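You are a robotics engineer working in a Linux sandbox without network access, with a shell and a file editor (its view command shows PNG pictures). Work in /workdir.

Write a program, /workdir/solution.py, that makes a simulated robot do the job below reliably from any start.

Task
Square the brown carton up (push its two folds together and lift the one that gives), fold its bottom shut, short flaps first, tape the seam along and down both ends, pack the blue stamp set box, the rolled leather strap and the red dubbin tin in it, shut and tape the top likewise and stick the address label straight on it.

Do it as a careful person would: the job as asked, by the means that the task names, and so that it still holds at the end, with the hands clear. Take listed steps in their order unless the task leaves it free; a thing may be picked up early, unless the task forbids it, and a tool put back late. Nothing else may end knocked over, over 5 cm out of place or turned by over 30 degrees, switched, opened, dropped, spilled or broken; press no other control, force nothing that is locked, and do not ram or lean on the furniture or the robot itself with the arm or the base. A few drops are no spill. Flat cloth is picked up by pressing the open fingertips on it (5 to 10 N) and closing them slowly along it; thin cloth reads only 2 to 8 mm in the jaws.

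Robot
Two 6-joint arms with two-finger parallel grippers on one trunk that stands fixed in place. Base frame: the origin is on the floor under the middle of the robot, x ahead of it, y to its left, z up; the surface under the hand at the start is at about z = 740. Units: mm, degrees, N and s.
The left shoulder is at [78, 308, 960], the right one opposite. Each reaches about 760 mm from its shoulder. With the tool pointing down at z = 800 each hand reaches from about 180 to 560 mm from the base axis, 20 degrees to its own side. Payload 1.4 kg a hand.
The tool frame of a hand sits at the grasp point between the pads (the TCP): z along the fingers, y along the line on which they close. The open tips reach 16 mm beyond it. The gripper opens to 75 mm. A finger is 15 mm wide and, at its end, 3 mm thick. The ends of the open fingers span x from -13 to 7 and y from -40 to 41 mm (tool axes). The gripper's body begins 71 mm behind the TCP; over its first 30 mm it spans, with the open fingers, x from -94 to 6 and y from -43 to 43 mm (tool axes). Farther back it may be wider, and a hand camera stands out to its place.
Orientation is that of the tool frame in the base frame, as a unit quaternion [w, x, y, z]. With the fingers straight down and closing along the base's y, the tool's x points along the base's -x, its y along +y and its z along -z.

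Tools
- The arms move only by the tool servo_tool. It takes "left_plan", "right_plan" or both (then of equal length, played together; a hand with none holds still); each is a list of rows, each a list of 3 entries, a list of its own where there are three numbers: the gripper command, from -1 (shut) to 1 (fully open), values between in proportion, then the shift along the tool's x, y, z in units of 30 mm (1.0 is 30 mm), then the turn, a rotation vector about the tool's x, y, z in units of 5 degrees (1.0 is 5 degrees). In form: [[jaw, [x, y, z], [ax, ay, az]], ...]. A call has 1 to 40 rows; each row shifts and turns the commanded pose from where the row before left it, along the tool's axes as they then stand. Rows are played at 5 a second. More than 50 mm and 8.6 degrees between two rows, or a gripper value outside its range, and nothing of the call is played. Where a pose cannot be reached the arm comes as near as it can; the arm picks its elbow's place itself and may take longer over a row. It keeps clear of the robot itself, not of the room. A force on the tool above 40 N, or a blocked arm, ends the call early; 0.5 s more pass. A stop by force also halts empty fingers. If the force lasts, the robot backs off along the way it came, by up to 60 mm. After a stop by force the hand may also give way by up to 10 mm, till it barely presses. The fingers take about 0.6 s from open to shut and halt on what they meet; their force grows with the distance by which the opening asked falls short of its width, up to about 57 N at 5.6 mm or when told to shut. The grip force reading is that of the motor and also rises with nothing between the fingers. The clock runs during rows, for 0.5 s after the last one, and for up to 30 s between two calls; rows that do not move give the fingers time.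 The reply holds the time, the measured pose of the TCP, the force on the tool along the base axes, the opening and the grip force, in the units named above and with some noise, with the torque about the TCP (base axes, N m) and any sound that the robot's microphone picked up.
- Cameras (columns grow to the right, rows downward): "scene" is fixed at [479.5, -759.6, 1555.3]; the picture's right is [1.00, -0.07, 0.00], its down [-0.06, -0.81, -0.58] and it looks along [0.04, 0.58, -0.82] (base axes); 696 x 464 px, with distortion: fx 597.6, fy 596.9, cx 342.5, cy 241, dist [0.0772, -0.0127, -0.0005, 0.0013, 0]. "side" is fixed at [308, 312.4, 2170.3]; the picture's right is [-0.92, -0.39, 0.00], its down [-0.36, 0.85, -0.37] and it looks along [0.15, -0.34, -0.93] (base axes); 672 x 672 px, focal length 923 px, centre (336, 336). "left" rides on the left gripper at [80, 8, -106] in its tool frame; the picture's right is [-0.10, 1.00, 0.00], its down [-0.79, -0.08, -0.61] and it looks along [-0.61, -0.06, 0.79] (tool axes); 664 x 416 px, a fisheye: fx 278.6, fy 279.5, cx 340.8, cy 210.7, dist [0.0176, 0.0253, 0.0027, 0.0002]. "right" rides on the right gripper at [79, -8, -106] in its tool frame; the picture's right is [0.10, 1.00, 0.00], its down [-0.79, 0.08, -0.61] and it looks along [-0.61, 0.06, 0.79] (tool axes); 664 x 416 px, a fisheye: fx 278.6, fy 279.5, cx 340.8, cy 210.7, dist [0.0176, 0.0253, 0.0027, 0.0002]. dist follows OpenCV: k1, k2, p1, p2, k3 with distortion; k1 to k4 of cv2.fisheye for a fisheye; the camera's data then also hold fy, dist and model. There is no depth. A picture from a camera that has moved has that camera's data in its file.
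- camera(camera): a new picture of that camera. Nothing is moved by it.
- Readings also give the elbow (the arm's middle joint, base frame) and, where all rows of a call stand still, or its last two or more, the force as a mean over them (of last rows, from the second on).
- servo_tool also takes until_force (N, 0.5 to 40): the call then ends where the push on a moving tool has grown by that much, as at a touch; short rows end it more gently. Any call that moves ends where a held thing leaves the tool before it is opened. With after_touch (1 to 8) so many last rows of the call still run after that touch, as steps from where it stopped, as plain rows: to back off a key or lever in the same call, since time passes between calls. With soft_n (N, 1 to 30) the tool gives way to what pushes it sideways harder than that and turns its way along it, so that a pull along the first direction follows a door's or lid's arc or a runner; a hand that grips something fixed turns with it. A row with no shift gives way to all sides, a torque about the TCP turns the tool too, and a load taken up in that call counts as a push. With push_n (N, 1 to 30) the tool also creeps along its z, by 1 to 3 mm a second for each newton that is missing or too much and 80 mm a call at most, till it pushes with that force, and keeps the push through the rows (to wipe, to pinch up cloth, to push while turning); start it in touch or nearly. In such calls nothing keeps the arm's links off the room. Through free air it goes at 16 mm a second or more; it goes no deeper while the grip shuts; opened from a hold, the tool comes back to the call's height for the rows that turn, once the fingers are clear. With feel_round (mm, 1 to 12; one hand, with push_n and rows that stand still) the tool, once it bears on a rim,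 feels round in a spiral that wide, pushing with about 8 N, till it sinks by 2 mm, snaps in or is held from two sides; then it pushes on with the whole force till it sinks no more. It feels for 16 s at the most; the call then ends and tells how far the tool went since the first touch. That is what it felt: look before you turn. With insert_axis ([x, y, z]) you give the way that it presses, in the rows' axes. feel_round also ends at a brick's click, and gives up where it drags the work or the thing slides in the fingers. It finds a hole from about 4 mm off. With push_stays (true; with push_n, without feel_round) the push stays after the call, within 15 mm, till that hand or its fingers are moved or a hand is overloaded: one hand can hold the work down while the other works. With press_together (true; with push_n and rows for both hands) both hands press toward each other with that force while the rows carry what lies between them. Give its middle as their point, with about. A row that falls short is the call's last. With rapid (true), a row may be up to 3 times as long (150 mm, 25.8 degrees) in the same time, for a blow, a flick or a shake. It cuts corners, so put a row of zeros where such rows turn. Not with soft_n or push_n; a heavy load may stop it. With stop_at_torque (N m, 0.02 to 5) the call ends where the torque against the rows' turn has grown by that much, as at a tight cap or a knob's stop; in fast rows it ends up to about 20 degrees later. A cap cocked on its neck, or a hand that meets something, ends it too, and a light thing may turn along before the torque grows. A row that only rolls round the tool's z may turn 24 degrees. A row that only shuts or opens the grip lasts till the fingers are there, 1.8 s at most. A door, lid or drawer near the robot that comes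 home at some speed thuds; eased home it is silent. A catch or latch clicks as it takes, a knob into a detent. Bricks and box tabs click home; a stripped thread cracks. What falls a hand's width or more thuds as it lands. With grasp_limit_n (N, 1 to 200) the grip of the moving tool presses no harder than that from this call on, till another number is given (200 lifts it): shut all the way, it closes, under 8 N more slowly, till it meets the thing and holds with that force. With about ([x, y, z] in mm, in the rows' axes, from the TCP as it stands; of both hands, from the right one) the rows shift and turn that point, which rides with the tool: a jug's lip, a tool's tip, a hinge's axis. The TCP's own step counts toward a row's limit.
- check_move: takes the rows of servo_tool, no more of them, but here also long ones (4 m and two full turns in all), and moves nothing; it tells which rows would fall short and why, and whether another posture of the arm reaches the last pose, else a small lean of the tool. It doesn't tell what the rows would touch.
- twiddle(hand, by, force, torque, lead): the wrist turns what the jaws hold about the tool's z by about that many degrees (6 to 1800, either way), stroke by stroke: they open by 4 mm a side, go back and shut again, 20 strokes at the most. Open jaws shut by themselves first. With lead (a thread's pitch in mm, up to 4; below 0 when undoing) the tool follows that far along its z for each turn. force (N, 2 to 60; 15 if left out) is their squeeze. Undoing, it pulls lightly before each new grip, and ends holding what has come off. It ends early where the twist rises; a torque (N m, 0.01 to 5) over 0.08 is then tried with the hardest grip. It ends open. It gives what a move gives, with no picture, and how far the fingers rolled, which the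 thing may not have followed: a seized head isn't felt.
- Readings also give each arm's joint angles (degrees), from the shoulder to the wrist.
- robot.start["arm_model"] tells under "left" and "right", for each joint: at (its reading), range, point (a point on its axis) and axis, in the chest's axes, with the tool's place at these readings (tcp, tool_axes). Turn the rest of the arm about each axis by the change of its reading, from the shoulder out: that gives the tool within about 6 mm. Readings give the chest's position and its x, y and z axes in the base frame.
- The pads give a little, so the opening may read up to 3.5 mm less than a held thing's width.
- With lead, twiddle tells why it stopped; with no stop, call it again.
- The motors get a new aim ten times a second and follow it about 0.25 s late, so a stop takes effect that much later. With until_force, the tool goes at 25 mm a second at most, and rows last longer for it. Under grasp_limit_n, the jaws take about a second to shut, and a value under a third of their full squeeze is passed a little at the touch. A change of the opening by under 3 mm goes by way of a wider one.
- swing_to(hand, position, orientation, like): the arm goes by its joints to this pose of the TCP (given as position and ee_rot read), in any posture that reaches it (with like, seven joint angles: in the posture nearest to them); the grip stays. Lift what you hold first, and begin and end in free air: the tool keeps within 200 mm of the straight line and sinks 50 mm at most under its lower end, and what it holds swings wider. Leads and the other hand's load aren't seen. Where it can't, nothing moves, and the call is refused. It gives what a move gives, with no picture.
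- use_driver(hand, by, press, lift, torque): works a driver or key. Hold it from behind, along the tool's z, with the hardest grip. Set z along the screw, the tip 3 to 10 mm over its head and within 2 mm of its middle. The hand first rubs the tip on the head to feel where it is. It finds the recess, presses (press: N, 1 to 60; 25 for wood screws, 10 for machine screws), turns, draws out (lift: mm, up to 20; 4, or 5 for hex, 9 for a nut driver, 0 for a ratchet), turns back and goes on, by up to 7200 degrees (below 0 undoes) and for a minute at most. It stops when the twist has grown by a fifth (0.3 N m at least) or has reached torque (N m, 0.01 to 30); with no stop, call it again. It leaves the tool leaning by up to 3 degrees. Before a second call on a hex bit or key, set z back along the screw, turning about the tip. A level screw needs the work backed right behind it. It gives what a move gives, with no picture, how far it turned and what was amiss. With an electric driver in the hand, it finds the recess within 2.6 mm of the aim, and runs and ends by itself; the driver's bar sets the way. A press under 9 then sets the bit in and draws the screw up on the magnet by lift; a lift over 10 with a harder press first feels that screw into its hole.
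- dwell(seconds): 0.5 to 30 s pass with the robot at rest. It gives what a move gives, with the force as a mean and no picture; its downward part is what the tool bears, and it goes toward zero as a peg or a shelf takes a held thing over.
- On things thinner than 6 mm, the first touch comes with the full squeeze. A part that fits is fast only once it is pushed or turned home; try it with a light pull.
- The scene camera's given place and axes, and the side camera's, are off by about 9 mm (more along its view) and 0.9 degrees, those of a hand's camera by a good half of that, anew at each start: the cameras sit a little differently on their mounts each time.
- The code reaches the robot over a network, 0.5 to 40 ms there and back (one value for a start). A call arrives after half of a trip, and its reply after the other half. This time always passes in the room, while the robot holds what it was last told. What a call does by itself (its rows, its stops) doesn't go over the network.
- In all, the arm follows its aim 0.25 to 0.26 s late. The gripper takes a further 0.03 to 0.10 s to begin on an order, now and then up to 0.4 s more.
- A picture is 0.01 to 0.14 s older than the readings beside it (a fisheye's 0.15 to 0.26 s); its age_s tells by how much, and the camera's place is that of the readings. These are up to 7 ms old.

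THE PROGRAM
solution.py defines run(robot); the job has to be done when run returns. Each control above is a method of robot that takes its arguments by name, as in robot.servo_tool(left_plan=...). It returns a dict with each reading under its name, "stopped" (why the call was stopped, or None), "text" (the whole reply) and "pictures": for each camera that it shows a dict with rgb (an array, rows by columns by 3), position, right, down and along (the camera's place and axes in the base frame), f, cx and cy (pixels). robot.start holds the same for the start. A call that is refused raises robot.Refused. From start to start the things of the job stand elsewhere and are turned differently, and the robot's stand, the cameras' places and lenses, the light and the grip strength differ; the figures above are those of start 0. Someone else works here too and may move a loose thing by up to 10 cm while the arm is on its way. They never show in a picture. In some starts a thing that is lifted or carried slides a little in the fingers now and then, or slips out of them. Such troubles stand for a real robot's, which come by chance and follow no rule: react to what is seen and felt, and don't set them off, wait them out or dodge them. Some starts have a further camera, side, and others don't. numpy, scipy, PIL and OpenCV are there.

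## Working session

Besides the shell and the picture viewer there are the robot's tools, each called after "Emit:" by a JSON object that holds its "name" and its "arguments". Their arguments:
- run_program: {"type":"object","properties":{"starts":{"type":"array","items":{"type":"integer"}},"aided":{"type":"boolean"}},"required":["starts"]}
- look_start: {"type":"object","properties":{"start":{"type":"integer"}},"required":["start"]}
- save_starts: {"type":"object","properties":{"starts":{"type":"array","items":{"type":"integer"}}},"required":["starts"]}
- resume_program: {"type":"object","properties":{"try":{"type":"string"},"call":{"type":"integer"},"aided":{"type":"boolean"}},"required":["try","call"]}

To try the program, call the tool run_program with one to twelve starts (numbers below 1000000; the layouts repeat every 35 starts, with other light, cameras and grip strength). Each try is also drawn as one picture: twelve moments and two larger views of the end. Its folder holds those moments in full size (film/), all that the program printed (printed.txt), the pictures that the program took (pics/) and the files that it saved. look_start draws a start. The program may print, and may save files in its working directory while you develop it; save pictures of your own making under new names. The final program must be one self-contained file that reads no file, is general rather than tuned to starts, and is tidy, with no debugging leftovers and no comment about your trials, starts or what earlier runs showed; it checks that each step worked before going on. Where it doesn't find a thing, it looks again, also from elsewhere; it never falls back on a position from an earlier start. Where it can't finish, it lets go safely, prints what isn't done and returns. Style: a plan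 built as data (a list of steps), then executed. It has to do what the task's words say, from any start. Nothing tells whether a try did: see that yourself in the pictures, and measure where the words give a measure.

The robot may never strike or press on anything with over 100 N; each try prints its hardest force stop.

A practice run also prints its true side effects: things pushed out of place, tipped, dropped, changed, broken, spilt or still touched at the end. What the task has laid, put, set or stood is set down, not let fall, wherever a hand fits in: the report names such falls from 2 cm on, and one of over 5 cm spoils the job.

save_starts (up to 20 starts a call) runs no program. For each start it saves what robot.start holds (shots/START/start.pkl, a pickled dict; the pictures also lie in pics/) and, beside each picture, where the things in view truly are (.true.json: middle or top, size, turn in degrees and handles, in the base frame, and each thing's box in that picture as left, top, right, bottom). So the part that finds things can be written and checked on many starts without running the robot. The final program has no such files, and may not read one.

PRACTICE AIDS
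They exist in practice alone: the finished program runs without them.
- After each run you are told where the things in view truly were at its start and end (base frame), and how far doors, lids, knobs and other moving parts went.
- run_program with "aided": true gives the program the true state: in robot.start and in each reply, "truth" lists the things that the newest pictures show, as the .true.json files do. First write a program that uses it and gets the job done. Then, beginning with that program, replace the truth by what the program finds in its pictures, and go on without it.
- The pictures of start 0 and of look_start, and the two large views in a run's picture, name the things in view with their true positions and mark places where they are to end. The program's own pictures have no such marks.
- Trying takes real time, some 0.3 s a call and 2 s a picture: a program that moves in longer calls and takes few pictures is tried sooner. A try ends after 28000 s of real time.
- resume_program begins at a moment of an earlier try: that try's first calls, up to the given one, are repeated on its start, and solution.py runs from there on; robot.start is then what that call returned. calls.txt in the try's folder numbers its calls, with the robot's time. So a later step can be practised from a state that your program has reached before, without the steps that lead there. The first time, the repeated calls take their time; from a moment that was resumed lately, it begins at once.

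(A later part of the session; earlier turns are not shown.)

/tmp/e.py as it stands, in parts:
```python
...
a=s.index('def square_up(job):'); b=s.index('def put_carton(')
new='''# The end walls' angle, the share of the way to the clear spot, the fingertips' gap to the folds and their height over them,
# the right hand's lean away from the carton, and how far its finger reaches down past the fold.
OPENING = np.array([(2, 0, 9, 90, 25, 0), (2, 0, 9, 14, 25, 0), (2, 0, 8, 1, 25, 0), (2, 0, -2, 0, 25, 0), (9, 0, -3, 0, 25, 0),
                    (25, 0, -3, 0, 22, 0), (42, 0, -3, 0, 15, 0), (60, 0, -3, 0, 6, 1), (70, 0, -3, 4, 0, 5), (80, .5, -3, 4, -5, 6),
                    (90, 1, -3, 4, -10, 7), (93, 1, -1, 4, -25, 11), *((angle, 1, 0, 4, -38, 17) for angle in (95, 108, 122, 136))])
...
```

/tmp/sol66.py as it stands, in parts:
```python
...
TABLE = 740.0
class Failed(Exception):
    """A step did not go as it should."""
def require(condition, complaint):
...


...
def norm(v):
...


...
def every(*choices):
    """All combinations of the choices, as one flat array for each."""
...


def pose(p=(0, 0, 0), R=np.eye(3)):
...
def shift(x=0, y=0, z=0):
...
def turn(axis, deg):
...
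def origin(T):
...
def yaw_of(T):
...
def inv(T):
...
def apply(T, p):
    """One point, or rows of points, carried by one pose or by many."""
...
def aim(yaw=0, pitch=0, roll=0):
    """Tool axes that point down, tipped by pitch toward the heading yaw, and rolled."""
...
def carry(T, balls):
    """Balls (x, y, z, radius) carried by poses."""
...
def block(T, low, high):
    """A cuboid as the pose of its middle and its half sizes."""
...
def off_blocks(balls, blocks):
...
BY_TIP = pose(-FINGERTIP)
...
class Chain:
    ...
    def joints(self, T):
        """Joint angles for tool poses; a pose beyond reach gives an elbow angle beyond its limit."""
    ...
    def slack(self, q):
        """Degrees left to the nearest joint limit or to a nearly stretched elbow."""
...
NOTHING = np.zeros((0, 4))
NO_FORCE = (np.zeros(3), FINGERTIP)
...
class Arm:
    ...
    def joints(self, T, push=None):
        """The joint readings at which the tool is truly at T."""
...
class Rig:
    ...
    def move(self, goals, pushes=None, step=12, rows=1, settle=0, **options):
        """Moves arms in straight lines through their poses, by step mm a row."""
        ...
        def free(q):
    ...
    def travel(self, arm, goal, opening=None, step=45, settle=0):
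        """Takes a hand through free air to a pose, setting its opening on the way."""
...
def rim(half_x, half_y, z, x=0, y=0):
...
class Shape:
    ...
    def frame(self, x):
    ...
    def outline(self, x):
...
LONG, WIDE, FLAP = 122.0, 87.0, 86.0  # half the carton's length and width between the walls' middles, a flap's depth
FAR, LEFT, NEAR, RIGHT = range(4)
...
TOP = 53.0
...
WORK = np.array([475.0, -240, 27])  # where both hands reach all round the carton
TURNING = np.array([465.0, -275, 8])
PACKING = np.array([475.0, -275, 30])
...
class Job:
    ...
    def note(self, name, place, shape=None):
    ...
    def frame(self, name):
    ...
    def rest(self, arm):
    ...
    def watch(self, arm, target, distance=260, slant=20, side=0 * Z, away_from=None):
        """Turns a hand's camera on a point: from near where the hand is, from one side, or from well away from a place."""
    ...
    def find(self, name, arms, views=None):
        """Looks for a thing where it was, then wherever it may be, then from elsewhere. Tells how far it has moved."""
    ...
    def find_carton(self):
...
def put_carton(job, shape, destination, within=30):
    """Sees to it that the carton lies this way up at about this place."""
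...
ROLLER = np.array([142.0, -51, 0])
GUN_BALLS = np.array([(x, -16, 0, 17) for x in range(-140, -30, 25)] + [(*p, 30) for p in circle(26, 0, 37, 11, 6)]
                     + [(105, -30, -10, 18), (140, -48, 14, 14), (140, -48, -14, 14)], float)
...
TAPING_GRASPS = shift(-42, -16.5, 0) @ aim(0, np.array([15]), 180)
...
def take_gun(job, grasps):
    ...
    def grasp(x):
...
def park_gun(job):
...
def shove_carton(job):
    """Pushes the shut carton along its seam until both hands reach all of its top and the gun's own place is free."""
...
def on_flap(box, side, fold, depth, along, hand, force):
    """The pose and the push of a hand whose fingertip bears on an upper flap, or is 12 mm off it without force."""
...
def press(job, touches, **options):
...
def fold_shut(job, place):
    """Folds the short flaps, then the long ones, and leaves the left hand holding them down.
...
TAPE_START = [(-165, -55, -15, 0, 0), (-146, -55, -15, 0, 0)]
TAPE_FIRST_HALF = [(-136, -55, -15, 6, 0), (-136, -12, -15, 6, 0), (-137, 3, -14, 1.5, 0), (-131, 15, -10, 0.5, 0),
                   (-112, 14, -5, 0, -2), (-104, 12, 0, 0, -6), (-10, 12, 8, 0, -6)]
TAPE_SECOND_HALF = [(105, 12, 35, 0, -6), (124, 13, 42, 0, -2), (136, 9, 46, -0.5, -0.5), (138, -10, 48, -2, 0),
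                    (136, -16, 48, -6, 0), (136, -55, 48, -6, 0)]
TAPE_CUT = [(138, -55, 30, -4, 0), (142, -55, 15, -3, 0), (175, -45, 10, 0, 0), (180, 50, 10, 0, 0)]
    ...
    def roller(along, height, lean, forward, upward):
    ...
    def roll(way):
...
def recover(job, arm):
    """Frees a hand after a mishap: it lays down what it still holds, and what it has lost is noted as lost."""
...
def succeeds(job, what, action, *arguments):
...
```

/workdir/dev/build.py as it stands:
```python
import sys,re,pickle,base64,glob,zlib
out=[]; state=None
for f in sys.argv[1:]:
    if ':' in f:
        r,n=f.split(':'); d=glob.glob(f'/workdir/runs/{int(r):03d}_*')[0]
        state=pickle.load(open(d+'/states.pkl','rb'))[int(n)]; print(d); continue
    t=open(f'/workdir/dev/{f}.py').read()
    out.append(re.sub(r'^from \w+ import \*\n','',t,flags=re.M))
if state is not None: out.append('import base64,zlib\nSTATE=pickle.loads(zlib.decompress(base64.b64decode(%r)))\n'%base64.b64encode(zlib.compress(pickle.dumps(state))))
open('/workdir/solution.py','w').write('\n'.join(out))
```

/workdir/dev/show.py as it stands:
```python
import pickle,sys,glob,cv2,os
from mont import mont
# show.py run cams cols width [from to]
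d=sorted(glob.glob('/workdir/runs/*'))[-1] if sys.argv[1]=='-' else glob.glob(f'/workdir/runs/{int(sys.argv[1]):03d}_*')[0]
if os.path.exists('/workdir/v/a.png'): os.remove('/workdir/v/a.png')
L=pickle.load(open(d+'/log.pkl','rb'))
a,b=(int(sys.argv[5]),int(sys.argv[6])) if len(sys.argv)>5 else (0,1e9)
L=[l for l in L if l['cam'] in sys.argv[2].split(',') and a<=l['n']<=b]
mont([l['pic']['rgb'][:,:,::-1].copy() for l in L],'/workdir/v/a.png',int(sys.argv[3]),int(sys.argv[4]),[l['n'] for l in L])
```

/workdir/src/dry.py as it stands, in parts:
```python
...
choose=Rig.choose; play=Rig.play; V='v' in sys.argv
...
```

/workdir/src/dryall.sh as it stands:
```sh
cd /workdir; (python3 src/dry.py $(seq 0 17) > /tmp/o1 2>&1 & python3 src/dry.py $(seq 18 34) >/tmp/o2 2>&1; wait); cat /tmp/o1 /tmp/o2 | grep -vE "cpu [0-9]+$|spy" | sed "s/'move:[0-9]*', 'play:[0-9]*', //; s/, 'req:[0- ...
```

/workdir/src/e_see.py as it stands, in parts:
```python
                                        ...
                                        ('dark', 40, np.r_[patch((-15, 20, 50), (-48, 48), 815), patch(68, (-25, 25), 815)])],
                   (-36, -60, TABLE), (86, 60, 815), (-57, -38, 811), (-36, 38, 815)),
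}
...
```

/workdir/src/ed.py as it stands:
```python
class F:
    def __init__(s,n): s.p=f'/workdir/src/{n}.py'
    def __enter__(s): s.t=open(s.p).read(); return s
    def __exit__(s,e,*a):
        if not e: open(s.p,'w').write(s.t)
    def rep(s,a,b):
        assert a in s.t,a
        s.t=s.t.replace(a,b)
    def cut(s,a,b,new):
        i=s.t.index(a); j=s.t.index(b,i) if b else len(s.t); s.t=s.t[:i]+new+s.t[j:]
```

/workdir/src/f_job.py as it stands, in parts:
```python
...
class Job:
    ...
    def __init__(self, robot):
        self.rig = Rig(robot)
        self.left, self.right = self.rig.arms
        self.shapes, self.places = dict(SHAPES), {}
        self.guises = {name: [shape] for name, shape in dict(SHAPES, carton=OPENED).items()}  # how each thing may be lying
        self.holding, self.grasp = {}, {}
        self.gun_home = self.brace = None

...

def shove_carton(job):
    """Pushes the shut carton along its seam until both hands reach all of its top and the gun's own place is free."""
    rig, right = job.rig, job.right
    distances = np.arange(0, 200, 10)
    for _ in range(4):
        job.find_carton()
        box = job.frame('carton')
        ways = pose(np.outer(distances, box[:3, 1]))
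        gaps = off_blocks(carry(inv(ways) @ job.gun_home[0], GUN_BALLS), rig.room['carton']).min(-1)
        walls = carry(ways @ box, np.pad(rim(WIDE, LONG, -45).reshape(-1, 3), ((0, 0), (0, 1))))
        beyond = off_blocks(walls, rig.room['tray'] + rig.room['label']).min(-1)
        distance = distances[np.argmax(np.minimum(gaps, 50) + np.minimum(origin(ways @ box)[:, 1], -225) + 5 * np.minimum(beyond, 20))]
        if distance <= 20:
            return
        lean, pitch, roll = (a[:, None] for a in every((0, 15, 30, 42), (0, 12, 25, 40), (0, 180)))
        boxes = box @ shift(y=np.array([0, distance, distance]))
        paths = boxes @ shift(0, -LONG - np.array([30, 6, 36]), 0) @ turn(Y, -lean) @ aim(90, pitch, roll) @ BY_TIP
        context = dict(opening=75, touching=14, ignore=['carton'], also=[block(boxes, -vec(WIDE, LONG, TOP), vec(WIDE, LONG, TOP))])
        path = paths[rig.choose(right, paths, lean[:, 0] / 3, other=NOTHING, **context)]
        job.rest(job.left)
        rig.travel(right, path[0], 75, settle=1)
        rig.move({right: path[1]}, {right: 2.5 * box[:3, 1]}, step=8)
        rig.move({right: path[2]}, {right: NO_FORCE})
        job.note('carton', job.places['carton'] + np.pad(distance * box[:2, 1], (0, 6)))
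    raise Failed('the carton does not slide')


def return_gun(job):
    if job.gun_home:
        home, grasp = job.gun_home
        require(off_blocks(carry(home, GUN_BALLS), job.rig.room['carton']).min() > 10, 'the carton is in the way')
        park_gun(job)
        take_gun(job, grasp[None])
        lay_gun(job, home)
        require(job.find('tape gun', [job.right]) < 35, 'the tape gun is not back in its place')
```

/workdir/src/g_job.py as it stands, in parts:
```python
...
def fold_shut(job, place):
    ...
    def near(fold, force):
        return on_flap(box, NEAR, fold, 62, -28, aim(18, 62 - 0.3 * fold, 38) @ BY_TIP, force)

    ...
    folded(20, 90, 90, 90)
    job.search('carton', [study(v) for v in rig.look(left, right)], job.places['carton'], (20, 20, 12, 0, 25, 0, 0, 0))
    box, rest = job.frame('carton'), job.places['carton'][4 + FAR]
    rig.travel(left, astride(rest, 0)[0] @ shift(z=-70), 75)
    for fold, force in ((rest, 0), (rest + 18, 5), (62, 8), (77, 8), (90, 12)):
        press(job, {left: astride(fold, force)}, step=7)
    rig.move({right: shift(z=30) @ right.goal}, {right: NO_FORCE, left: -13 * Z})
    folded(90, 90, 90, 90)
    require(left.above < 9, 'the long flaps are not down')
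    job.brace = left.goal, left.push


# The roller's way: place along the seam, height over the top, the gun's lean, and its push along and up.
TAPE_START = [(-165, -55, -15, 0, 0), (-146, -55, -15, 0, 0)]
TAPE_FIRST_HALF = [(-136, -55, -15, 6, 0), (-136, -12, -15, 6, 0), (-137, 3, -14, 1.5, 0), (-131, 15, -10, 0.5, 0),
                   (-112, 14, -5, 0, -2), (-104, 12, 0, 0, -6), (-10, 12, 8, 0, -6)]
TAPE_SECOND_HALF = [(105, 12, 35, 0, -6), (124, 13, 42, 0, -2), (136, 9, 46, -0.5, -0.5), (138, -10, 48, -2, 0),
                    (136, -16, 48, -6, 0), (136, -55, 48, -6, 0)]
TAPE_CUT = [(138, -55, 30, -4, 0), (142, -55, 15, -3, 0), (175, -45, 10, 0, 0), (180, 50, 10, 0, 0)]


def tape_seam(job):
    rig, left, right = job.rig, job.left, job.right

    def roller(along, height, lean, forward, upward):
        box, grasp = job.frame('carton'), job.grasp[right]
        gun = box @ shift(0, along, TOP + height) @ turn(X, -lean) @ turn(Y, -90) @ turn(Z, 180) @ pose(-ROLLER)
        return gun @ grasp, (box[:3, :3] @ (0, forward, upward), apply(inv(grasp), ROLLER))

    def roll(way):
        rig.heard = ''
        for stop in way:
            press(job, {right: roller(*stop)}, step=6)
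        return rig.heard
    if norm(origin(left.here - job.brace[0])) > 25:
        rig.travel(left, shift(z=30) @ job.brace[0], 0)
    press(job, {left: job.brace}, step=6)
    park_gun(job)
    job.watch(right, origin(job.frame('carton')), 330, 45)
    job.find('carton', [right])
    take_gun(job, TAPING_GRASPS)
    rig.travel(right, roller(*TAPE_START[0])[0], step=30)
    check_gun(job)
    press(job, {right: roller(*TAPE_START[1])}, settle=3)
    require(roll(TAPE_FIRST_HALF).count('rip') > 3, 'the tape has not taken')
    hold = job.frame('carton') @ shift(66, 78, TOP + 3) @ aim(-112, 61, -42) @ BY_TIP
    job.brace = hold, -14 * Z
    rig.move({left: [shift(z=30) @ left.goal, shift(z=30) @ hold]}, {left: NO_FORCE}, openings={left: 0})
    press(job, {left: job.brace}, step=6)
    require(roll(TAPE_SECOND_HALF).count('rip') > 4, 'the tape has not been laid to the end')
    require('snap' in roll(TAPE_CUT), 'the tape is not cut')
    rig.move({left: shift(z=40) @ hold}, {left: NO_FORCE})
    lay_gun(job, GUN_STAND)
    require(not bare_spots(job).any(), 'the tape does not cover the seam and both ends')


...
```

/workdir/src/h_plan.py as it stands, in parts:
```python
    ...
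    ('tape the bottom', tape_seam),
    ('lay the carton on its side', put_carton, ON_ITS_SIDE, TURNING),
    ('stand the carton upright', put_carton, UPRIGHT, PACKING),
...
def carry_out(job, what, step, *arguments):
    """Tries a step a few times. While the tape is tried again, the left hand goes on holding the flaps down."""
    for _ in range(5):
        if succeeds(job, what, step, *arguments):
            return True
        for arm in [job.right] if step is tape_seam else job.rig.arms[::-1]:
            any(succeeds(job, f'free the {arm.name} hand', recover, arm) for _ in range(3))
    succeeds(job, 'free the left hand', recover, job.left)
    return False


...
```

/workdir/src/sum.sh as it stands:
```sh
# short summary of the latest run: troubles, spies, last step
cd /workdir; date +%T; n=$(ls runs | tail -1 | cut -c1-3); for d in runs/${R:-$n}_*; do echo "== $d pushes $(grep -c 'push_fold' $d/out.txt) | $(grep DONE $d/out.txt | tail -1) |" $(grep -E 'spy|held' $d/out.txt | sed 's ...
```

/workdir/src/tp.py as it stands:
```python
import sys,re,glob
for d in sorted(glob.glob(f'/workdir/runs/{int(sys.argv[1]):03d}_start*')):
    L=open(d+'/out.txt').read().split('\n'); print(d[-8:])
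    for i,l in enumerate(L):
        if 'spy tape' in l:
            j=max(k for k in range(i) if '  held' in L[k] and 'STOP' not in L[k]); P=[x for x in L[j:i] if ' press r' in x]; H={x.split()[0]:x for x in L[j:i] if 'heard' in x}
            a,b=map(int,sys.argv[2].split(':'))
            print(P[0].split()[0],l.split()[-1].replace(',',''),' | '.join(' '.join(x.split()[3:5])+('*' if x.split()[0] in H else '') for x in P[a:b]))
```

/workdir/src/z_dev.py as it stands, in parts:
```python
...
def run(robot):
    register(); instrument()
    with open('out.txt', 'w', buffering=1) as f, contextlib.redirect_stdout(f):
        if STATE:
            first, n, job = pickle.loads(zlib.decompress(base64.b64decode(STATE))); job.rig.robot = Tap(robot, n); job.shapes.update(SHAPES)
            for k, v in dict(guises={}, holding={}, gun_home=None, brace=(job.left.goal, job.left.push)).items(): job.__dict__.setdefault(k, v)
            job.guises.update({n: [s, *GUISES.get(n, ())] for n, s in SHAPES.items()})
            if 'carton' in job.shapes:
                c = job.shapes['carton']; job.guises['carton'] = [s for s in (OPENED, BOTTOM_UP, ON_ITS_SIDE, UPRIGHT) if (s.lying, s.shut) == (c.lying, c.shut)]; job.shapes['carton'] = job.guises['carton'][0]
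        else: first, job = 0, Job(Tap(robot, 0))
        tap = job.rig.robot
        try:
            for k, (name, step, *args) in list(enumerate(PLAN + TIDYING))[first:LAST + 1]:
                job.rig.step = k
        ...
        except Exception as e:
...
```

View /workdir/v/a.png

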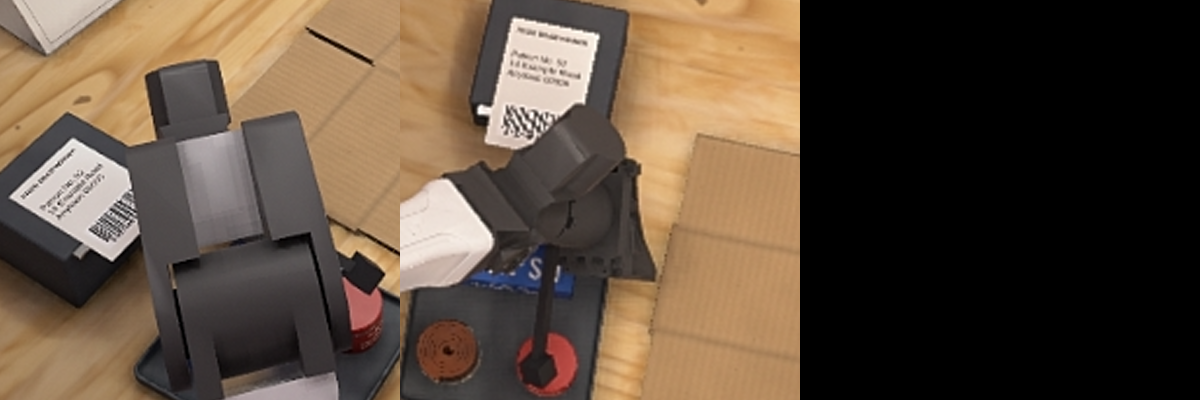

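```bash
cd /workdir/src && python3 - <<'E'
from ed import *
with F('e_see') as f:
    f.rep("(-36, -60, TABLE), (86, 60, 815), (-57, -38, 811), (-36, 38, 815)),","(-48, -72, TABLE), (86, 72, 825), (-69, -50, 805), (-36, 50, 825)),")
with F('g_job') as f:
    f.rep("""    require(left.above < 9, 'the long flaps are not down')
    job.brace = left.goal, left.push
""","""    require(left.above < 9, 'the long flaps are not down')


def hold_flaps(job):
    \"\"\"Presses the creased long flaps down again, with a finger of the left hand on each.\"\"\"
    rig, left = job.rig, job.left
    put_carton(job, job.shapes['carton'], WORK, 40)
    hold = job.frame('carton') @ shift(0, 76, TOP + 1) @ aim(-90, 56) @ BY_TIP
    rig.travel(left, shift(z=75) @ hold, 75, settle=1)
    rig.move({left: shift(z=40) @ hold})
    rig.move({left: hold}, {left: -13 * Z}, step=5)
    job.note('carton', np.r_[job.places['carton'][:4], [90] * 4])
    require(left.above < 9, 'the long flaps are not down')
""")
    f.cut("TAPE_SECOND_HALF = ","TAPE_CUT =","""TAPE_SECOND_HALF = [(105, 12, 35, 0, -6), (124, 13, 42, 0, -2), (140, 10, 46, 0, 0)]
TAPE_LAST_END = [(136, -24, 48, -6, 0), (136, -18, 48, -6, 0), (136, -55, 48, -6, 0)]
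""")
    f.cut("    if norm(origin(left.here - job.brace[0]))","    take_gun(job, TAPING_GRASPS)","""
    def round_edge():
        \"\"\"The roller must pass outside the ledge where the end wall meets the flaps.\"\"\"
        for along in (146, 156, 166):
            roll([(along, 0, 48, 0, 0), (along, -24, 48, 0, 0)])
            if right.above < 10:
                return True
    park_gun(job)
    if not left.push[0].any():
        hold_flaps(job)
    job.watch(right, origin(job.frame('carton')), 330, 45)
    job.find('carton', [right])
    job.grasp[right] = TAPING_GRASPS[0]
    way = np.array([roller(*stop)[0] for stop in TAPE_START + TAPE_FIRST_HALF + TAPE_LAST_END + TAPE_CUT])
    require(right.chain.slack(right.joints(way)).min() > 3, 'the carton has slid out of reach')
""")
    f.rep("    job.brace = hold, -14 * Z\n","")
    f.rep("    press(job, {left: job.brace}, step=6)\n    require(roll(TAPE_SECOND_HALF).count('rip') > 4, 'the tape has not been laid to the end')\n",
"""    rig.move({left: hold}, {left: -14 * Z}, step=6)
    require(roll(TAPE_SECOND_HALF).count('rip') > 2, 'the tape has not been laid to the end')
    require(round_edge(), 'the roller is caught on the edge')
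    roll(TAPE_LAST_END)
""")
with F('f_job') as f:
    f.rep("self.gun_home = self.brace = None","self.gun_home = None")
with F('h_plan') as f:
    f.rep('''    """Tries a step a few times. While the tape is tried again, the left hand goes on holding the flaps down."""\n''','''    """Tries a step a few times."""\n''')
    f.rep("[job.right] if step is tape_seam else job.rig.arms[::-1]","job.rig.arms[::-1]")
    f.rep("    succeeds(job, 'free the left hand', recover, job.left)\n","")
    f.rep("ON_ITS_SIDE, TURNING)","ON_ITS_SIDE, TURNING, 50)")
E
cd ..; python3 src/build.py retry=1 trace=1-19; N=2 sh src/dryall.sh 20
```

```text
2 ok 78 s cpu 1 0:slack(2, r, 1082)
5 ok 76 s cpu 1 1:room(7, l, 1170)
6 ok 76 s cpu 1 1:room(2, l, 1170)
10 ok 75 s cpu 1 1:room(0, l, 1170)
14 ok 76 s cpu 2 1:room(6, l, 1161)
24 ok 76 s cpu 1 1:room(6, l, 1161)
25 ok 78 s cpu 1 1:room(6, l, 1161)
27 ok 76 s cpu 1 1:room(7, l, 1170)
34 ok 75 s cpu 1 1:room(6, l, 1169)
35
```

```bash
cd /workdir && for s in 32 17 5 20; do for k in 3 10; do awk "/DONE $k /,/DONE $((k+1)) /" runs/066_start$s/out.txt | grep " see " | awk '{print $4}' | tail -2| tr '\n' ' '; echo; done; done; awk "/DONE 10 /,/DONE 11 /" runs/066_start32/out.txt | cut -c1-130
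```

```text
469,-244,28,1,2,2,2,1 478,-249,33,0,22,90,90,90 
475,-278,32,-3,1,2,2,3 495,-267,43,0,21,90,90,90 
469,-241,27,-3,0,3,0,1 481,-247,32,0,22,90,90,90 
481,-278,31,-2,-1,0,0,4 496,-277,37,0,22,90,90,90 
473,-243,26,-1,2,2,1,0 487,-249,32,0,22,90,90,90 
476,-276,31,-4,-2,-1,2,3 496,-269,41,0,25,90,90,90 
475,-237,28,2,1,2,0,0 488,-245,34,0,22,90,90,90 
469,-279,29,-4,-2,0,1,3 489,-277,38,0,24,90,90,90 
DONE 10 pack the dubbin tin call 457 t=644
  see 464 carton 477,-277,32,-3,2,1,0,2 ev 57  | 559,-224,792 y-58 t90 lw=87
  see 471 carton 475,-278,32,-3,1,2,2,3 ev 64  | 559,-224,792 y-58 t90 lw=87
    472 press l e-5,-3,2,-1,0,-2 F-2,1,0 w74/0 r e-4,1,-4,1,1,0 F0,-1,-1 w0/30
    474 press l e-1,0,-1,0,0,0 F-3,4,1 w74/0 r e-1,3,1,1,0,-1 F5,-2,0 w0/30
    475 press l e-2,2,-2,0,0,0 F-4,7,2 w74/0 r e1,-1,0,0,-1,0 F7,-5,2 w0/30
    477 press l e-1,1,-2,0,0,0 F-3,6,4 w74/0 r e0,1,0,0,0,0 F6,-6,4 w0/30
    479 press l e-1,1,-3,0,0,0 F-3,5,5 w74/0 r e-1,1,-1,0,0,0 F1,-2,4 w0/30
    481 press l e-2,0,-2,0,0,0 F-2,2,6 w74/0 r e-8,4,-2,1,2,0 F0,2,5 w0/30
    483 press l e0,-1,1,0,0,0 F0,0,4 w74/0 r e0,1,-1,0,0,0 F-2,2,4 w0/30
    484 press l e-2,-3,1,0,-1,-1 F-2,2,3 w9/0
    485 fold_shut l e-7,-7,3,-3,2,-2 F-3,4,10 w10/3
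    486 fold_shut r e1,0,-1,0,-1,0 F0,0,-2 w0/29
    488 press r e-5,4,1,2,2,-1 F-5,-2,2 w0/30 l e-6,-6,5,-2,0,-1 F0,0,8 w10/2
    489 press r e2,0,2,1,0,-1 F-7,-5,4 w0/30 l e-2,-2,6,-2,-1,0 F3,5,8 w10/3
    490 press r e3,3,6,1,-1,-1 F-7,-4,8 w0/30 l e-2,-2,6,-2,-1,0 F5,4,5 w10/1
    491 press r e4,6,7,2,-1,0 F-3,-1,7 w0/30 l e-2,-2,6,-2,-1,0 F2,3,6 w9/0
    492 press r e6,8,7,3,-1,-1 F-1,1,8 w0/30 l e-2,-2,6,-2,-1,0 F-1,5,10 w9/0
    493 press r e3,7,3,1,-1,-1 F3,4,7 w0/30 l e-1,-2,6,-2,-1,0 F-1,3,8 w9/0
    494 fold_shut l e0,2,3,0,-2,0 F2,0,-2 w36/1
    495 fold_shut l e-3,0,-3,0,0,-1 F1,-1,-2 w36/0
  see 500 carton 495,-267,43,0,21,90,90,90 ev 46  | 574,-207,792 y-47 t90 ftf=21
    502 press l e-7,-4,2,-1,0,-1 F-2,3,1 w75/0
    503 press l e-5,-1,1,-1,-1,-1 F2,6,4 w75/3
    504 press l e-7,-2,-2,-1,0,-2 F4,2,6 w75/1
    505 press l e-14,1,-10,0,2,-2 F-1,2,6 w74/0
    506 press l e-9,-2,-2,-1,0,-1 F-1,1,15 w74/0
    507 fold_shut r e-1,1,1,0,1,-2 F1,0,-1 w0/30 l e-6,-1,-2,-1,0,-1 F-1,-1,15 w74/0
DONE 11 fold the top shut call 508 t=705
```

```bash
cd /workdir && python3 - <<'E'
import sys; sys.path.insert(0,'src')
from ed import *
with F('z_dev') as f:
    f.rep("brace=(job.left.goal, job.left.push)","")
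E
python3 src/build.py from=66.32:11 retry=1 trace=11-12 film=scene
```

```text
resume 066_start32 457
```

Emit:
{"name": "resume_program", "arguments": {"try": "066_start32", "call": 457, "aided": true}}

```text
start 32: the program ran to its end; ended at 803 s after 154 calls; force stops 1, the hardest at 48 N; side effects: none; picture: runs/068_start32/film.png
truly, at the start (base frame, mm): brown carton middle [382.0, -183.0, 742.0], turned -93.0 degrees; blue stamp set box middle [377.0, 51.0, 762.0], turned -91.0 degrees; brown carton inside top [338.0, -181.0, 828.0], turned -93.0 degrees; rolled leather strap middle [290.0, 96.0, 760.0], turned -91.0 degrees; red dubbin tin middle [288.0, 10.0, 764.0], turned -91.0 degrees; address label middle [504.0, 73.0, 815.0], turned -98.0 degrees; prize tray middle [331.0, 52.0, 746.0], turned -91.0 degrees; brown carton left bottom flap middle [294.0, -144.0, 749.0], turned to 0.0 degrees (shut 90.0, open 0.0); brown carton front bottom flap middle [288.0, -179.0, 742.0], turned to 0.0 degrees (shut 90.0, open 0.0); brown carton left wall middle [384.0, -148.0, 749.0], turned to 2.0 degrees (shut 90.0, open 0.0); brown carton back bottom flap middle [281.0, -349.0, 752.0], turned to 0.0 degrees (shut 90.0, open 0.0); label feeder middle [530.0, 69.0, 777.0], turned -98.0 degrees; brown carton back wall middle [374.0, -353.0, 752.0], turned to 178.0 degrees (shut 90.0, open 0.0); brown carton left top flap middle [474.0, -152.0, 749.0], turned to 0.0 degrees (shut 90.0, open 0.0); brown carton right bottom flap middle [283.0, -384.0, 745.0], turned to -0.0 degrees (shut 90.0, open 0.0); brown carton front top flap middle [476.0, -187.0, 742.0], turned to 0.0 degrees (shut 90.0, open 0.0)
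truly, at the end (base frame, mm): brown carton middle [574.0, -209.0, 792.0], turned -48.0 degrees; rolled leather strap middle [503.0, -317.0, 762.0], turned 125.0 degrees; red dubbin tin middle [455.0, -267.0, 767.0], turned 140.0 degrees; address label middle [504.0, 73.0, 815.0], turned -98.0 degrees; brown carton back top flap middle [472.0, -304.0, 869.0], turned to 52.4 degrees (shut 90.0, open 0.0); brown carton back wall middle [446.0, -327.0, 792.0], turned to 90.7 degrees (shut 90.0, open 0.0); red tape gun middle [418.0, -560.0, 769.0], turned 41.0 degrees; brown carton left top flap middle [457.0, -210.0, 841.0], turned to 87.9 degrees (shut 90.0, open 0.0); brown carton right top flap middle [563.0, -327.0, 841.0], turned to 87.9 degrees (shut 90.0, open 0.0); brown carton back bottom flap middle [478.0, -298.0, 742.0], turned to 90.0 degrees (shut 90.0, open 0.0); brown carton front top flap middle [548.0, -232.0, 870.0], turned to 52.1 degrees (shut 90.0, open 0.0); brown carton left wall middle [428.0, -178.0, 792.0], turned to 89.3 degrees (shut 90.0, open 0.0); brown carton right wall middle [592.0, -358.0, 792.0], turned to 89.3 degrees (shut 90.0, open 0.0); brown carton right bottom flap middle [563.0, -327.0, 745.0], turned to 89.7 degrees (shut 90.0, open 0.0); brown carton front bottom flap middle [542.0, -238.0, 742.0], turned to 90.0 degrees (shut 90.0, open 0.0); prize tray middle [331.0, 52.0, 746.0], turned -91.0 degrees
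truly, parts that move: brown carton left bottom flap turns from 90 (shut) to 0 (open) degrees: 0 at the start, 0 to 92.7 on the way, 89.7 at the end; brown carton front bottom flap turns from 90 (shut) to 0 (open) degrees: 0 at the start, 0 to 90.3 on the way, 90 at the end; brown carton left wall turns from 90 (shut) to 0 (open) degrees: 2 at the start, 2 to 135 on the way, 89.3 at the end; brown carton back bottom flap turns from 90 (shut) to 0 (open) degrees: 0 at the start, 0 to 90.3 on the way, 90 at the end; brown carton back wall turns from 90 (shut) to 0 (open) degrees: 178 at the start, 45 to 178 on the way, 90.7 at the end; brown carton left top flap turns from 90 (shut) to 0 (open) degrees: 0 at the start, 0 to 91.8 on the way, 87.9 at the end; brown carton right bottom flap turns from 90 (shut) to 0 (open) degrees: -0 at the start, -0.1 to 102.7 on the way, 89.7 at the end; brown carton front top flap turns from 90 (shut) to 0 (open) degrees: 0 at the start, -6.3 to 90.3 on the way, 52.1 at the end
```

```bash
cd /workdir && sh src/sum.sh; head -24 runs/068*/out.txt | sed 's/ [lr] e.*|//' | cut -c1-80; python3 src/tp.py 68 10:18
```

```text
02:16:25
== runs/068_start32 pushes 0 | DONE 11 fold the top shut call 533 t=708 |
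30:Could not tape the top: the carton has slid out of reach.
34:Could not tape the top: the right hand has no room to work.
38:Could not tape the top: the right hand has no room to work.
42:Could not tape the top: the right hand has no room to work.
46:Could not tape the top: the right hand has no room to work.
49:FAIL 606 Failed('gave up') ['require:25']
  see 464 carton 478,-276,32,-3,1,2,0,2 ev 57  | 559,-224,792 y-58 t90 lw=87
  see 471 carton 475,-278,32,-3,0,2,1,3 ev 64  | 559,-224,792 y-58 t90 lw=87
    472 press 559,-224,792 y-58 t90 lw=87
    475 press 559,-224,792 y-58 t90 ltf=4 lw=87
    477 press 559,-225,792 y-58 t90 ltf=17 lw=87 rtf=13
    480 press 559,-225,792 y-58 t90 ltf=37 lw=87 rtf=33
    483 press 559,-225,792 y-58 t90 ltf=57 lw=87 rtf=62
    486 press 559,-225,792 y-58 t90 ltf=76 lw=87 rtf=83
    489 press 559,-225,792 y-58 t90 ltf=91 lw=87 rtf=100
    492 press 557,-226,792 y-57 t90 ltf=91 lw=87 rtf=101
    494 fold_shut 559,-228,792 y-56 t90 ftf=38 lw=87 rtf=101
    496 fold_shut 560,-228,792 y-56 t90 ftf=39 lw=87 rtf=83
    499 press 560,-228,792 y-56 t90 batf=2 ftf=39 lw=87 rtf=83
    501 press 571,-215,792 y-51 t90 batf=9 ftf=39 lw=88 rtf=84
    503 press 575,-209,792 y-48 t90 batf=26 ftf=40 rtf=85
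    505 press 575,-209,792 y-48 t90 batf=45 ftf=40 ltf=88 rtf=87
    507 press 575,-209,792 y-48 t90 batf=66 ftf=40 ltf=88
    509 press 575,-209,792 y-48 t90 ftf=40
    511 fold_shut 575,-209,792 y-48 t90 ftf=25
    513 fold_shut 574,-209,792 y-48 t90 ftf=21
  see 519 carton 495,-269,42,0,21,90,90,90 ev 49  | 574,-209,792 y-48 t90 ftf=21
    521 press 574,-209,792 y-48 t90 ftf=21
    523 press 574,-209,792 y-48 t90 ftf=38
    525 press 574,-209,792 y-48 t90 ftf=62
_start32
```

```bash
cd /workdir/src && python3 - <<'E'
from ed import *
with F('f_job') as f:
    f.cut('def shove_carton','def return_gun','''def shove_carton(job, distance):
    """Pushes the carton along its seam by the right end wall, and turns it toward the way that it stands for work."""
    rig, right, box = job.rig, job.right, job.frame('carton')
    swing = np.clip(WORK[2] - yaw_of(box), -distance / 5, distance / 5)
    boxes = box @ shift(y=distance * np.array([0, 0, 1, 1])) @ turn(Z, swing * np.array([0, 0, 1, 1]))
    lean, pitch, roll = (a[:, None] for a in every((0, 15, 30, 42), (0, 12, 25, 40), (0, 180)))
    paths = boxes @ shift(0, -LONG - np.array([30, 6, 6, 36]), 0) @ turn(Y, -lean) @ aim(90, pitch, roll) @ BY_TIP
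    low, high = (extreme(apply(inv(box), job.shapes['carton'].outline(job.places['carton'])[:, 0]), 0) for extreme in (np.min, np.max))
    path = paths[rig.choose(right, paths, lean[:, 0] / 3, opening=75, touching=14, graze=10, ignore=['carton'],
                            also=[block(boxes, low, high)], other=NOTHING)]
    job.rest(job.left)
    rig.travel(right, path[0], 75, settle=1)
    rig.move({right: path[1:3]}, {right: 2.5 * box[:3, 1]}, step=8)
    rig.move({right: path[3]}, {right: NO_FORCE})
    job.note('carton', np.r_[origin(boxes[-1])[:2], yaw_of(boxes[-1]), job.places['carton'][3:]])


def make_room(job):
    """Moves the shut carton until both hands reach all of its top and the tape gun's own place is free."""
    room, distances = job.rig.room, np.arange(0, 200, 10)
    for _ in range(4):
        job.find_carton()
        box = job.frame('carton')
        ways = pose(np.outer(distances, box[:3, 1]))
        gaps = off_blocks(carry(inv(ways) @ job.gun_home[0], GUN_BALLS), room['carton']).min(-1)
        walls = carry(ways @ box, np.pad(rim(WIDE, LONG, -45).reshape(-1, 3), ((0, 0), (0, 1))))
        beyond = off_blocks(walls, room['tray'] + room['label']).min(-1)
        distance = distances[np.argmax(np.minimum(gaps, 50) + np.minimum(origin(ways @ box)[:, 1], -225) + 5 * np.minimum(beyond, 20))]
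        if distance <= 20:
            return
        shove_carton(job, distance)
    raise Failed('the carton does not slide')


''')
with F('h_plan') as f: f.rep("shove_carton","make_room")
with F('g_job') as f:
    f.rep("return on_flap(box, NEAR, fold, 62, -28,","return on_flap(box, NEAR, fold, 64, np.interp(fold, (56, 90), (25, -28)),")
    f.cut("def hold_flaps","# The roller's way","")
    f.cut("def tape_seam","    def roll(way)",'''def roller(job, grasp, along, height, lean, forward, upward):
    """The right hand's pose and push at a stop on the roller's way."""
    box = job.frame('carton')
    gun = box @ shift(0, along, TOP + height) @ turn(X, -lean) @ turn(Y, -90) @ turn(Z, 180) @ pose(-ROLLER)
    return gun @ grasp, (box[:3, :3] @ (0, forward, upward), apply(inv(grasp), ROLLER))


def seam_in_reach(job, slack):
    way = [roller(job, TAPING_GRASPS[0], *stop)[0] for stop in TAPE_START + TAPE_FIRST_HALF + TAPE_LAST_END + TAPE_CUT]
    return job.right.chain.slack(job.right.joints(np.array(way))).min() > slack


def hold_flaps(job):
    """Presses the creased long flaps down again, with a finger of the left hand on each."""
    rig, left = job.rig, job.left
    job.find_carton()
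    if not seam_in_reach(job, 8):
        shove_carton(job, 50)
        job.find_carton()
    hold = job.frame('carton') @ shift(0, 76, TOP + 1) @ aim(-90, 56) @ BY_TIP
    rig.travel(left, shift(z=75) @ hold, 75, settle=1)
    rig.move({left: shift(z=40) @ hold})
    rig.move({left: hold}, {left: -13 * Z}, step=5)
    job.note('carton', np.r_[job.places['carton'][:4], [90] * 4])
    require(left.above < 9, 'the long flaps are not down')


def tape_seam(job):
    rig, left, right = job.rig, job.left, job.right

''')
    f.rep("{right: roller(*stop)}","{right: roller(job, job.grasp[right], *stop)}")
    f.cut("    job.grasp[right] = TAPING_GRASPS[0]","    take_gun(job, TAPING_GRASPS)","    require(seam_in_reach(job, 3), 'the carton has slid out of reach')\n")
    f.rep("roller(*TAPE_START","roller(job, job.grasp[right], *TAPE_START")
E
cd ..; python3 src/build.py retry=1 trace=1-19; python3 src/dry.py 32 17 v | grep -E "^(4|11|12|13) | ok|FAIL"; python3 src/build.py from=68:12 retry=1 trace=11-12 film=scene last=13
```

```text
4 fold the bottom shut 170 {'slack': (3, 'r', 539), 'arms': (14, 'r', 1438), 'room': (44, 'l', 1423)}
32 FAIL 7 Failed('the left hand finds no free way') ['put_carton:1198', 'carry_carton:1237', 'approach:1064', 'come:1236', 'travel:532', 'route:527'] 5:arms(7, 'r', 539) 6:room(6, 'l', 1244)
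4 fold the bottom shut 168 {'slack': (5, 'r', 539), 'arms': (17, 'r', 1438), 'room': (45, 'l', 1423)}
11 fold the top shut 456 {'slack': (18, 'r', 539), 'arms': (23, 'r', 1438), 'room': (0, 'l', 1430)}
12 tape the top 537 {'slack': (15, 'r', 1378), 'arms': (27, 'r', 539), 'room': (26, 'r', 1266)}
13 push the carton within easy reach 556 {'slack': (19, 'r', 539), 'room': (20, 'r', 1337)}
17 ok 637 s cpu 14 7:room(5, 'r', 1244) 11:room(0, 'l', 1430)
resume 068_start32 533
```

```bash
cd /workdir && cat > src/x_top.py <<'E'
def exp(job):
    fold_shut(job,PACKING)
    for arm in job.rig.arms[::-1]: recover(job,arm)
    job.find_carton(); shove_carton(job,50)
    tape_seam(job)
E
python3 src/build.py from=66.32:11 exp=top trace=11-12 film=scene
```

```text
resume 066_start32 457
```

Emit:
{"name": "resume_program", "arguments": {"try": "066_start32", "call": 457, "aided": true}}

```text
start 32: the program ran to its end; ended at 853 s after 194 calls; force stops 0; side effects: none; picture: runs/069_start32/film.png
truly, at the start (base frame, mm): brown carton middle [382.0, -183.0, 742.0], turned -93.0 degrees; blue stamp set box middle [377.0, 51.0, 762.0], turned -91.0 degrees; brown carton inside top [338.0, -181.0, 828.0], turned -93.0 degrees; rolled leather strap middle [290.0, 96.0, 760.0], turned -91.0 degrees; red dubbin tin middle [288.0, 10.0, 764.0], turned -91.0 degrees; address label middle [504.0, 73.0, 815.0], turned -98.0 degrees; prize tray middle [331.0, 52.0, 746.0], turned -91.0 degrees; brown carton left bottom flap middle [294.0, -144.0, 749.0], turned to 0.0 degrees (shut 90.0, open 0.0); brown carton front bottom flap middle [288.0, -179.0, 742.0], turned to 0.0 degrees (shut 90.0, open 0.0); brown carton left wall middle [384.0, -148.0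, 749.0], turned to 2.0 degrees (shut 90.0, open 0.0); brown carton back bottom flap middle [281.0, -349.0, 752.0], turned to 0.0 degrees (shut 90.0, open 0.0); label feeder middle [530.0, 69.0, 777.0], turned -98.0 degrees; brown carton back wall middle [374.0, -353.0, 752.0], turned to 178.0 degrees (shut 90.0, open 0.0); brown carton left top flap middle [474.0, -152.0, 749.0], turned to 0.0 degrees (shut 90.0, open 0.0); brown carton right bottom flap middle [283.0, -384.0, 745.0], turned to -0.0 degrees (shut 90.0, open 0.0); brown carton front top flap middle [476.0, -187.0, 742.0], turned to 0.0 degrees (shut 90.0, open 0.0)
truly, at the end (base frame, mm): brown carton middle [540.0, -166.0, 792.0], turned -56.0 degrees; address label middle [504.0, 73.0, 815.0], turned -98.0 degrees; brown carton right top flap middle [511.0, -280.0, 839.0], turned to 90.0 degrees (shut 90.0, open 0.0); brown carton right wall middle [535.0, -316.0, 792.0], turned to 89.5 degrees (shut 90.0, open 0.0); brown carton back top flap middle [432.0, -239.0, 843.0], turned to 90.1 degrees (shut 90.0, open 0.0); prize tray middle [331.0, 52.0, 746.0], turned -91.0 degrees; brown carton left wall middle [401.0, -113.0, 792.0], turned to 89.5 degrees (shut 90.0, open 0.0); brown carton left top flap middle [425.0, -149.0, 839.0], turned to 90.0 degrees (shut 90.0, open 0.0); brown carton front top flap middle [504.0, -190.0, 843.0], turned to 90.3 degrees (shut 90.0, open 0.0); brown carton right bottom flap middle [511.0, -280.0, 745.0], turned to 89.7 degrees (shut 90.0, open 0.0); brown carton back wall middle [396.0, -263.0, 792.0], turned to 90.5 degrees (shut 90.0, open 0.0); label feeder middle [530.0, 69.0, 777.0], turned -98.0 degrees; brown carton back bottom flap middle [432.0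, -239.0, 742.0], turned to 90.0 degrees (shut 90.0, open 0.0); red tape gun middle [419.0, -558.0, 769.0], turned 42.0 degrees; leaflet middle [804.0, -279.0, 873.0], turned -82.0 degrees
truly, parts that move: brown carton left bottom flap turns from 90 (shut) to 0 (open) degrees: 0 at the start, 0 to 89.7 on the way, 89.7 at the end; brown carton front bottom flap turns from 90 (shut) to 0 (open) degrees: 0 at the start, 0 to 90 on the way, 90 at the end; brown carton left wall turns from 90 (shut) to 0 (open) degrees: 2 at the start, 2 to 89.5 on the way, 89.5 at the end; brown carton back bottom flap turns from 90 (shut) to 0 (open) degrees: 0 at the start, 0 to 90 on the way, 90 at the end; brown carton back wall turns from 90 (shut) to 0 (open) degrees: 178 at the start, 90.5 to 178 on the way, 90.5 at the end; brown carton left top flap turns from 90 (shut) to 0 (open) degrees: 0 at the start, 0 to 93.3 on the way, 90 at the end; brown carton right bottom flap turns from 90 (shut) to 0 (open) degrees: -0 at the start, -0 to 89.7 on the way, 89.7 at the end; brown carton front top flap turns from 90 (shut) to 0 (open) degrees: 0 at the start, -1.4 to 90.3 on the way, 90.3 at the end
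```

```bash
cd /workdir && sh src/sum.sh; tail -n +11 runs/069*/out.txt | grep -v "take_gun\|lay_gun" | sed 's/ w[0-9]*\/[0-9]*//g; s/,792 / /; s/ t90//' | cut -c1-125
```

```text
02:22:05
== runs/069_start32 pushes 0 | DONE 11 exp call 651 t=853 | [0.8 0.1 3.8 0. 3.2 0. ]; tape 1,1,1,1,1,1 1,1,1,1,1,1;
21:  see 519 carton 495,-268,44,0,20,90,90,90 ev 38 NO | 573,-207,792 y-45 t90 ftf=20
    494 fold_shut l e-7,-8,3,-3,1,-2 F-4,6,12 | 558,-228 y-56 ftf=38 lw=87 rtf=102
    496 fold_shut r e0,0,-1,0,-1,0 F1,0,-1 | 559,-228 y-55 ftf=38 lw=87 rtf=83
    499 press r e-5,4,3,2,1,-1 F-5,-3,2 l e-5,-6,4,-2,0,-1 F-3,3,11 | 559,-228 y-55 ftf=39 lw=87 rtf=83
    501 press r e4,-1,4,0,-1,-2 F-6,-5,4 l e-4,-4,6,-2,-1,-1 F3,3,7 | 570,-212 y-48 batf=4 ftf=39 lw=88 rtf=83
    503 press r e8,2,8,2,-2,-1 F-6,-5,10 l e-4,-5,6,-2,-1,-1 F2,5,8 | 573,-207 y-45 batf=19 ftf=38 ltf=88 rtf=84
    505 press r e9,6,7,2,-3,-1 F-3,-1,7 l e-4,-5,6,-2,-1,-1 F3,2,7 | 573,-206 y-45 batf=40 ftf=39 ltf=88 rtf=87
    507 press r e20,-9,5,-2,-5,-2 F5,-4,8 l e-3,-5,6,-2,-1,-1 F-2,5,7 | 573,-206 y-45 batf=66 ftf=39 ltf=88
    509 press r e18,-18,3,-6,-5,-2 F2,-7,15 l e-3,-4,6,-2,-1,-1 F1,-1,6 | 573,-207 y-45 ftf=39
    511 fold_shut l e0,1,2,0,-2,0 F2,-1,-1 | 573,-207 y-45 ftf=23
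    513 fold_shut l e-1,0,-3,0,0,-1 F1,-1,-2 | 573,-207 y-45 ftf=20
  see 519 carton 495,-268,44,0,20,90,90,90 ev 38 NO | 573,-207 y-45 ftf=20
    521 press l e-5,-1,1,-1,0,-1 F-2,2,1 | 573,-207 y-45 ftf=20
    523 press l e-1,0,2,-1,-1,0 F5,4,4 | 571,-205 y-45 ftf=39
    525 press l e-11,2,-7,0,1,-1 F1,2,6 | 568,-202 y-44 ftf=74
    527 press l e-16,1,-10,0,3,-2 F-2,2,8 | 568,-202 y-44
    529 press l e-6,-1,-2,-1,1,-1 F-1,1,14 | 568,-202 y-44
    531 fold_shut r e-2,0,1,0,1,-2 F0,0,-2 l e-6,-1,-2,-1,0,-1 F-1,0,16 | 568,-203 y-45
    534 withdraw r e-1,1,2,1,0,-1 F0,0,0 | 568,-203 y-45
    538 withdraw l e-4,-2,0,-1,0,0 F0,0,-3 | 568,-203 y-45 batf=52 ftf=51 ltf=87 rtf=87
  see 547 carton 499,-265,42,-3,86,91,88,94 ev 43  | 568,-203 y-45 batf=52 ftf=51 ltf=87 rtf=87
    551 shove_car r e-9,7,-1,2,2,0 F2,-2,-1 | 539,-163 y-57 batf=52 ftf=51 ltf=87 rtf=87
    553 shove_car r e-5,4,-1,1,1,0 F-2,1,1 | 539,-163 y-57 batf=52 ftf=51 ltf=87 rtf=87
  see 561 carton 456,-214,33,-1,86,91,89,90 ev 64  | 539,-163 y-57 batf=52 ftf=51 ltf=87 rtf=87
    564 hold_flap l e-2,-2,2,0,0,0 F0,0,2 | 539,-163 y-57 batf=52 ftf=54 ltf=87 rtf=87
    566 hold_flap l e-1,-2,1,-1,0,0 F0,1,18 | 539,-163 y-57
  see 572 carton 455,-212,33,-3,90,90,91,91 ev 64  | 539,-163 y-57
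  see 577 tape gun 406,-565,41 ev 87,73 
  held 587 [0.8 0.1 3.8 0.  3.2 0. ]
    588 press r e-1,-1,-1,1,-1,-1 F3,-1,-5 | 539,-163 y-57
    592 press r e-1,1,-3,0,0,0 F6,-7,-4 | 539,-163 y-57
    594 heard snap, rip, rip
    594 press r e0,1,-4,0,0,0 F4,-6,-6 | 539,-163 y-57
    596 press r e-2,2,1,2,1,0 F1,-1,-5 | 539,-163 y-57
    598 press r e-2,1,0,1,1,0 F3,-2,-3 | 539,-163 y-57
    600 press r e1,-4,-1,0,0,-1 F2,-2,-3 | 539,-163 y-57
    602 press r e3,-9,-2,-3,-1,-2 F4,-4,0 | 539,-163 y-57
    604 press r e2,-2,1,1,0,-1 F3,0,2 | 539,-163 y-57
    606 tape_seam l e0,-1,-2,0,-1,0 F-2,2,0 | 539,-163 y-57
    608 tape_seam l e-10,3,-2,-1,3,-2 F-1,10,23 | 539,-163 y-57
    610 press r e0,-1,-1,-1,1,-1 F-2,-2,-1 | 539,-163 y-57
    612 press r e1,3,1,1,2,0 F-1,-2,-5 | 539,-163 y-57
    614 press r e2,3,8,2,1,-1 F0,-3,-5 | 539,-163 y-57
    616 press r e2,4,9,2,1,-1 F1,0,-3 | 539,-163 y-57
    618 press r e1,4,9,2,0,-1 F0,0,-4 | 539,-163 y-57
    620 heard snap, rip
    620 press r e2,-2,10,0,0,-2 F-3,6,-3 | 540,-166 y-56
    622 press r e2,-2,6,0,0,-2 F-4,6,-6 | 540,-166 y-56
    624 press r e2,-2,6,0,0,-1 F-4,5,-2 | 540,-166 y-56
    626 heard snap
    626 press r e3,-1,9,1,0,-2 F-3,3,-5 | 540,-166 y-56
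    628 press r e4,2,12,2,-1,-2 F-3,3,-4 | 540,-166 y-56
    630 press r e3,2,10,2,0,-1 F1,0,-6 | 540,-166 y-56
    632 press r e4,3,12,3,0,-1 F0,0,-6 | 540,-166 y-56
    634 tape_seam l e-6,0,-3,0,1,-1 F0,0,-1 | 540,-166 y-56
  see 650 carton 457,-218,33,-2,92,96,90,93 ev 59  | 540,-166 y-56
  spy tape 1,1,1,1,1,1 1,1,1,1,1,1
DONE 11 exp call 651 t=853
```

```bash
cd /workdir && python3 src/show.py 69 3 500 647,649 raw at=401,-113,810,100 && cp v/a.png v/b.png && python3 src/show.py 69 1 500 648 raw at=535,-316,810,100 && python3 -c "
import cv2,numpy as np
cv2.imwrite('v/a.png',np.hstack([cv2.imread('v/b.png')[:,:1000],cv2.imread('v/a.png')]))"; grep -h "heard" runs/066_start5/out.txt runs/066_start20/out.txt | tr -s ' \n' ' '
```

```text
 215 heard snap 501 heard snap, rip, rip 518 heard snap 556 heard snap, rip 570 heard snap 218 heard snap 492 heard snap, rip, rip 507 heard snap 551 heard snap, rip, rip 566 heard snap 607 heard snap, rip, rip 623 heard snap 666 heard snap, rip, rip 681 heard snap 723 heard snap, rip, rip 739 heard snap Traceback (most recent call last):
  File "<string>", line 3, in <module>
    cv2.imwrite('v/a.png',np.hstack([cv2.imread('v/b.png')[:,:1000],cv2.imread('v/a.png')]))
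                          ~~~~~~~~~^^^^^^^^^^^^^^^^^^^^^^^^^^^^^^^^^^^^^^^^^^^^^^^^^^^^^^^^
    return _nx.concatenate(arrs, 1, dtype=dtype, casting=casting)
           ~~~~~~~~~~~~~~~^^^^^^^^^^^^^^^^^^^^^^^^^^^^^^^^^^^^^^^
ValueError: all the input array dimensions except for the concatenation axis must match exactly, but along dimension 0, the array at index 0 has size 400 and the array at index 1 has size 399
```

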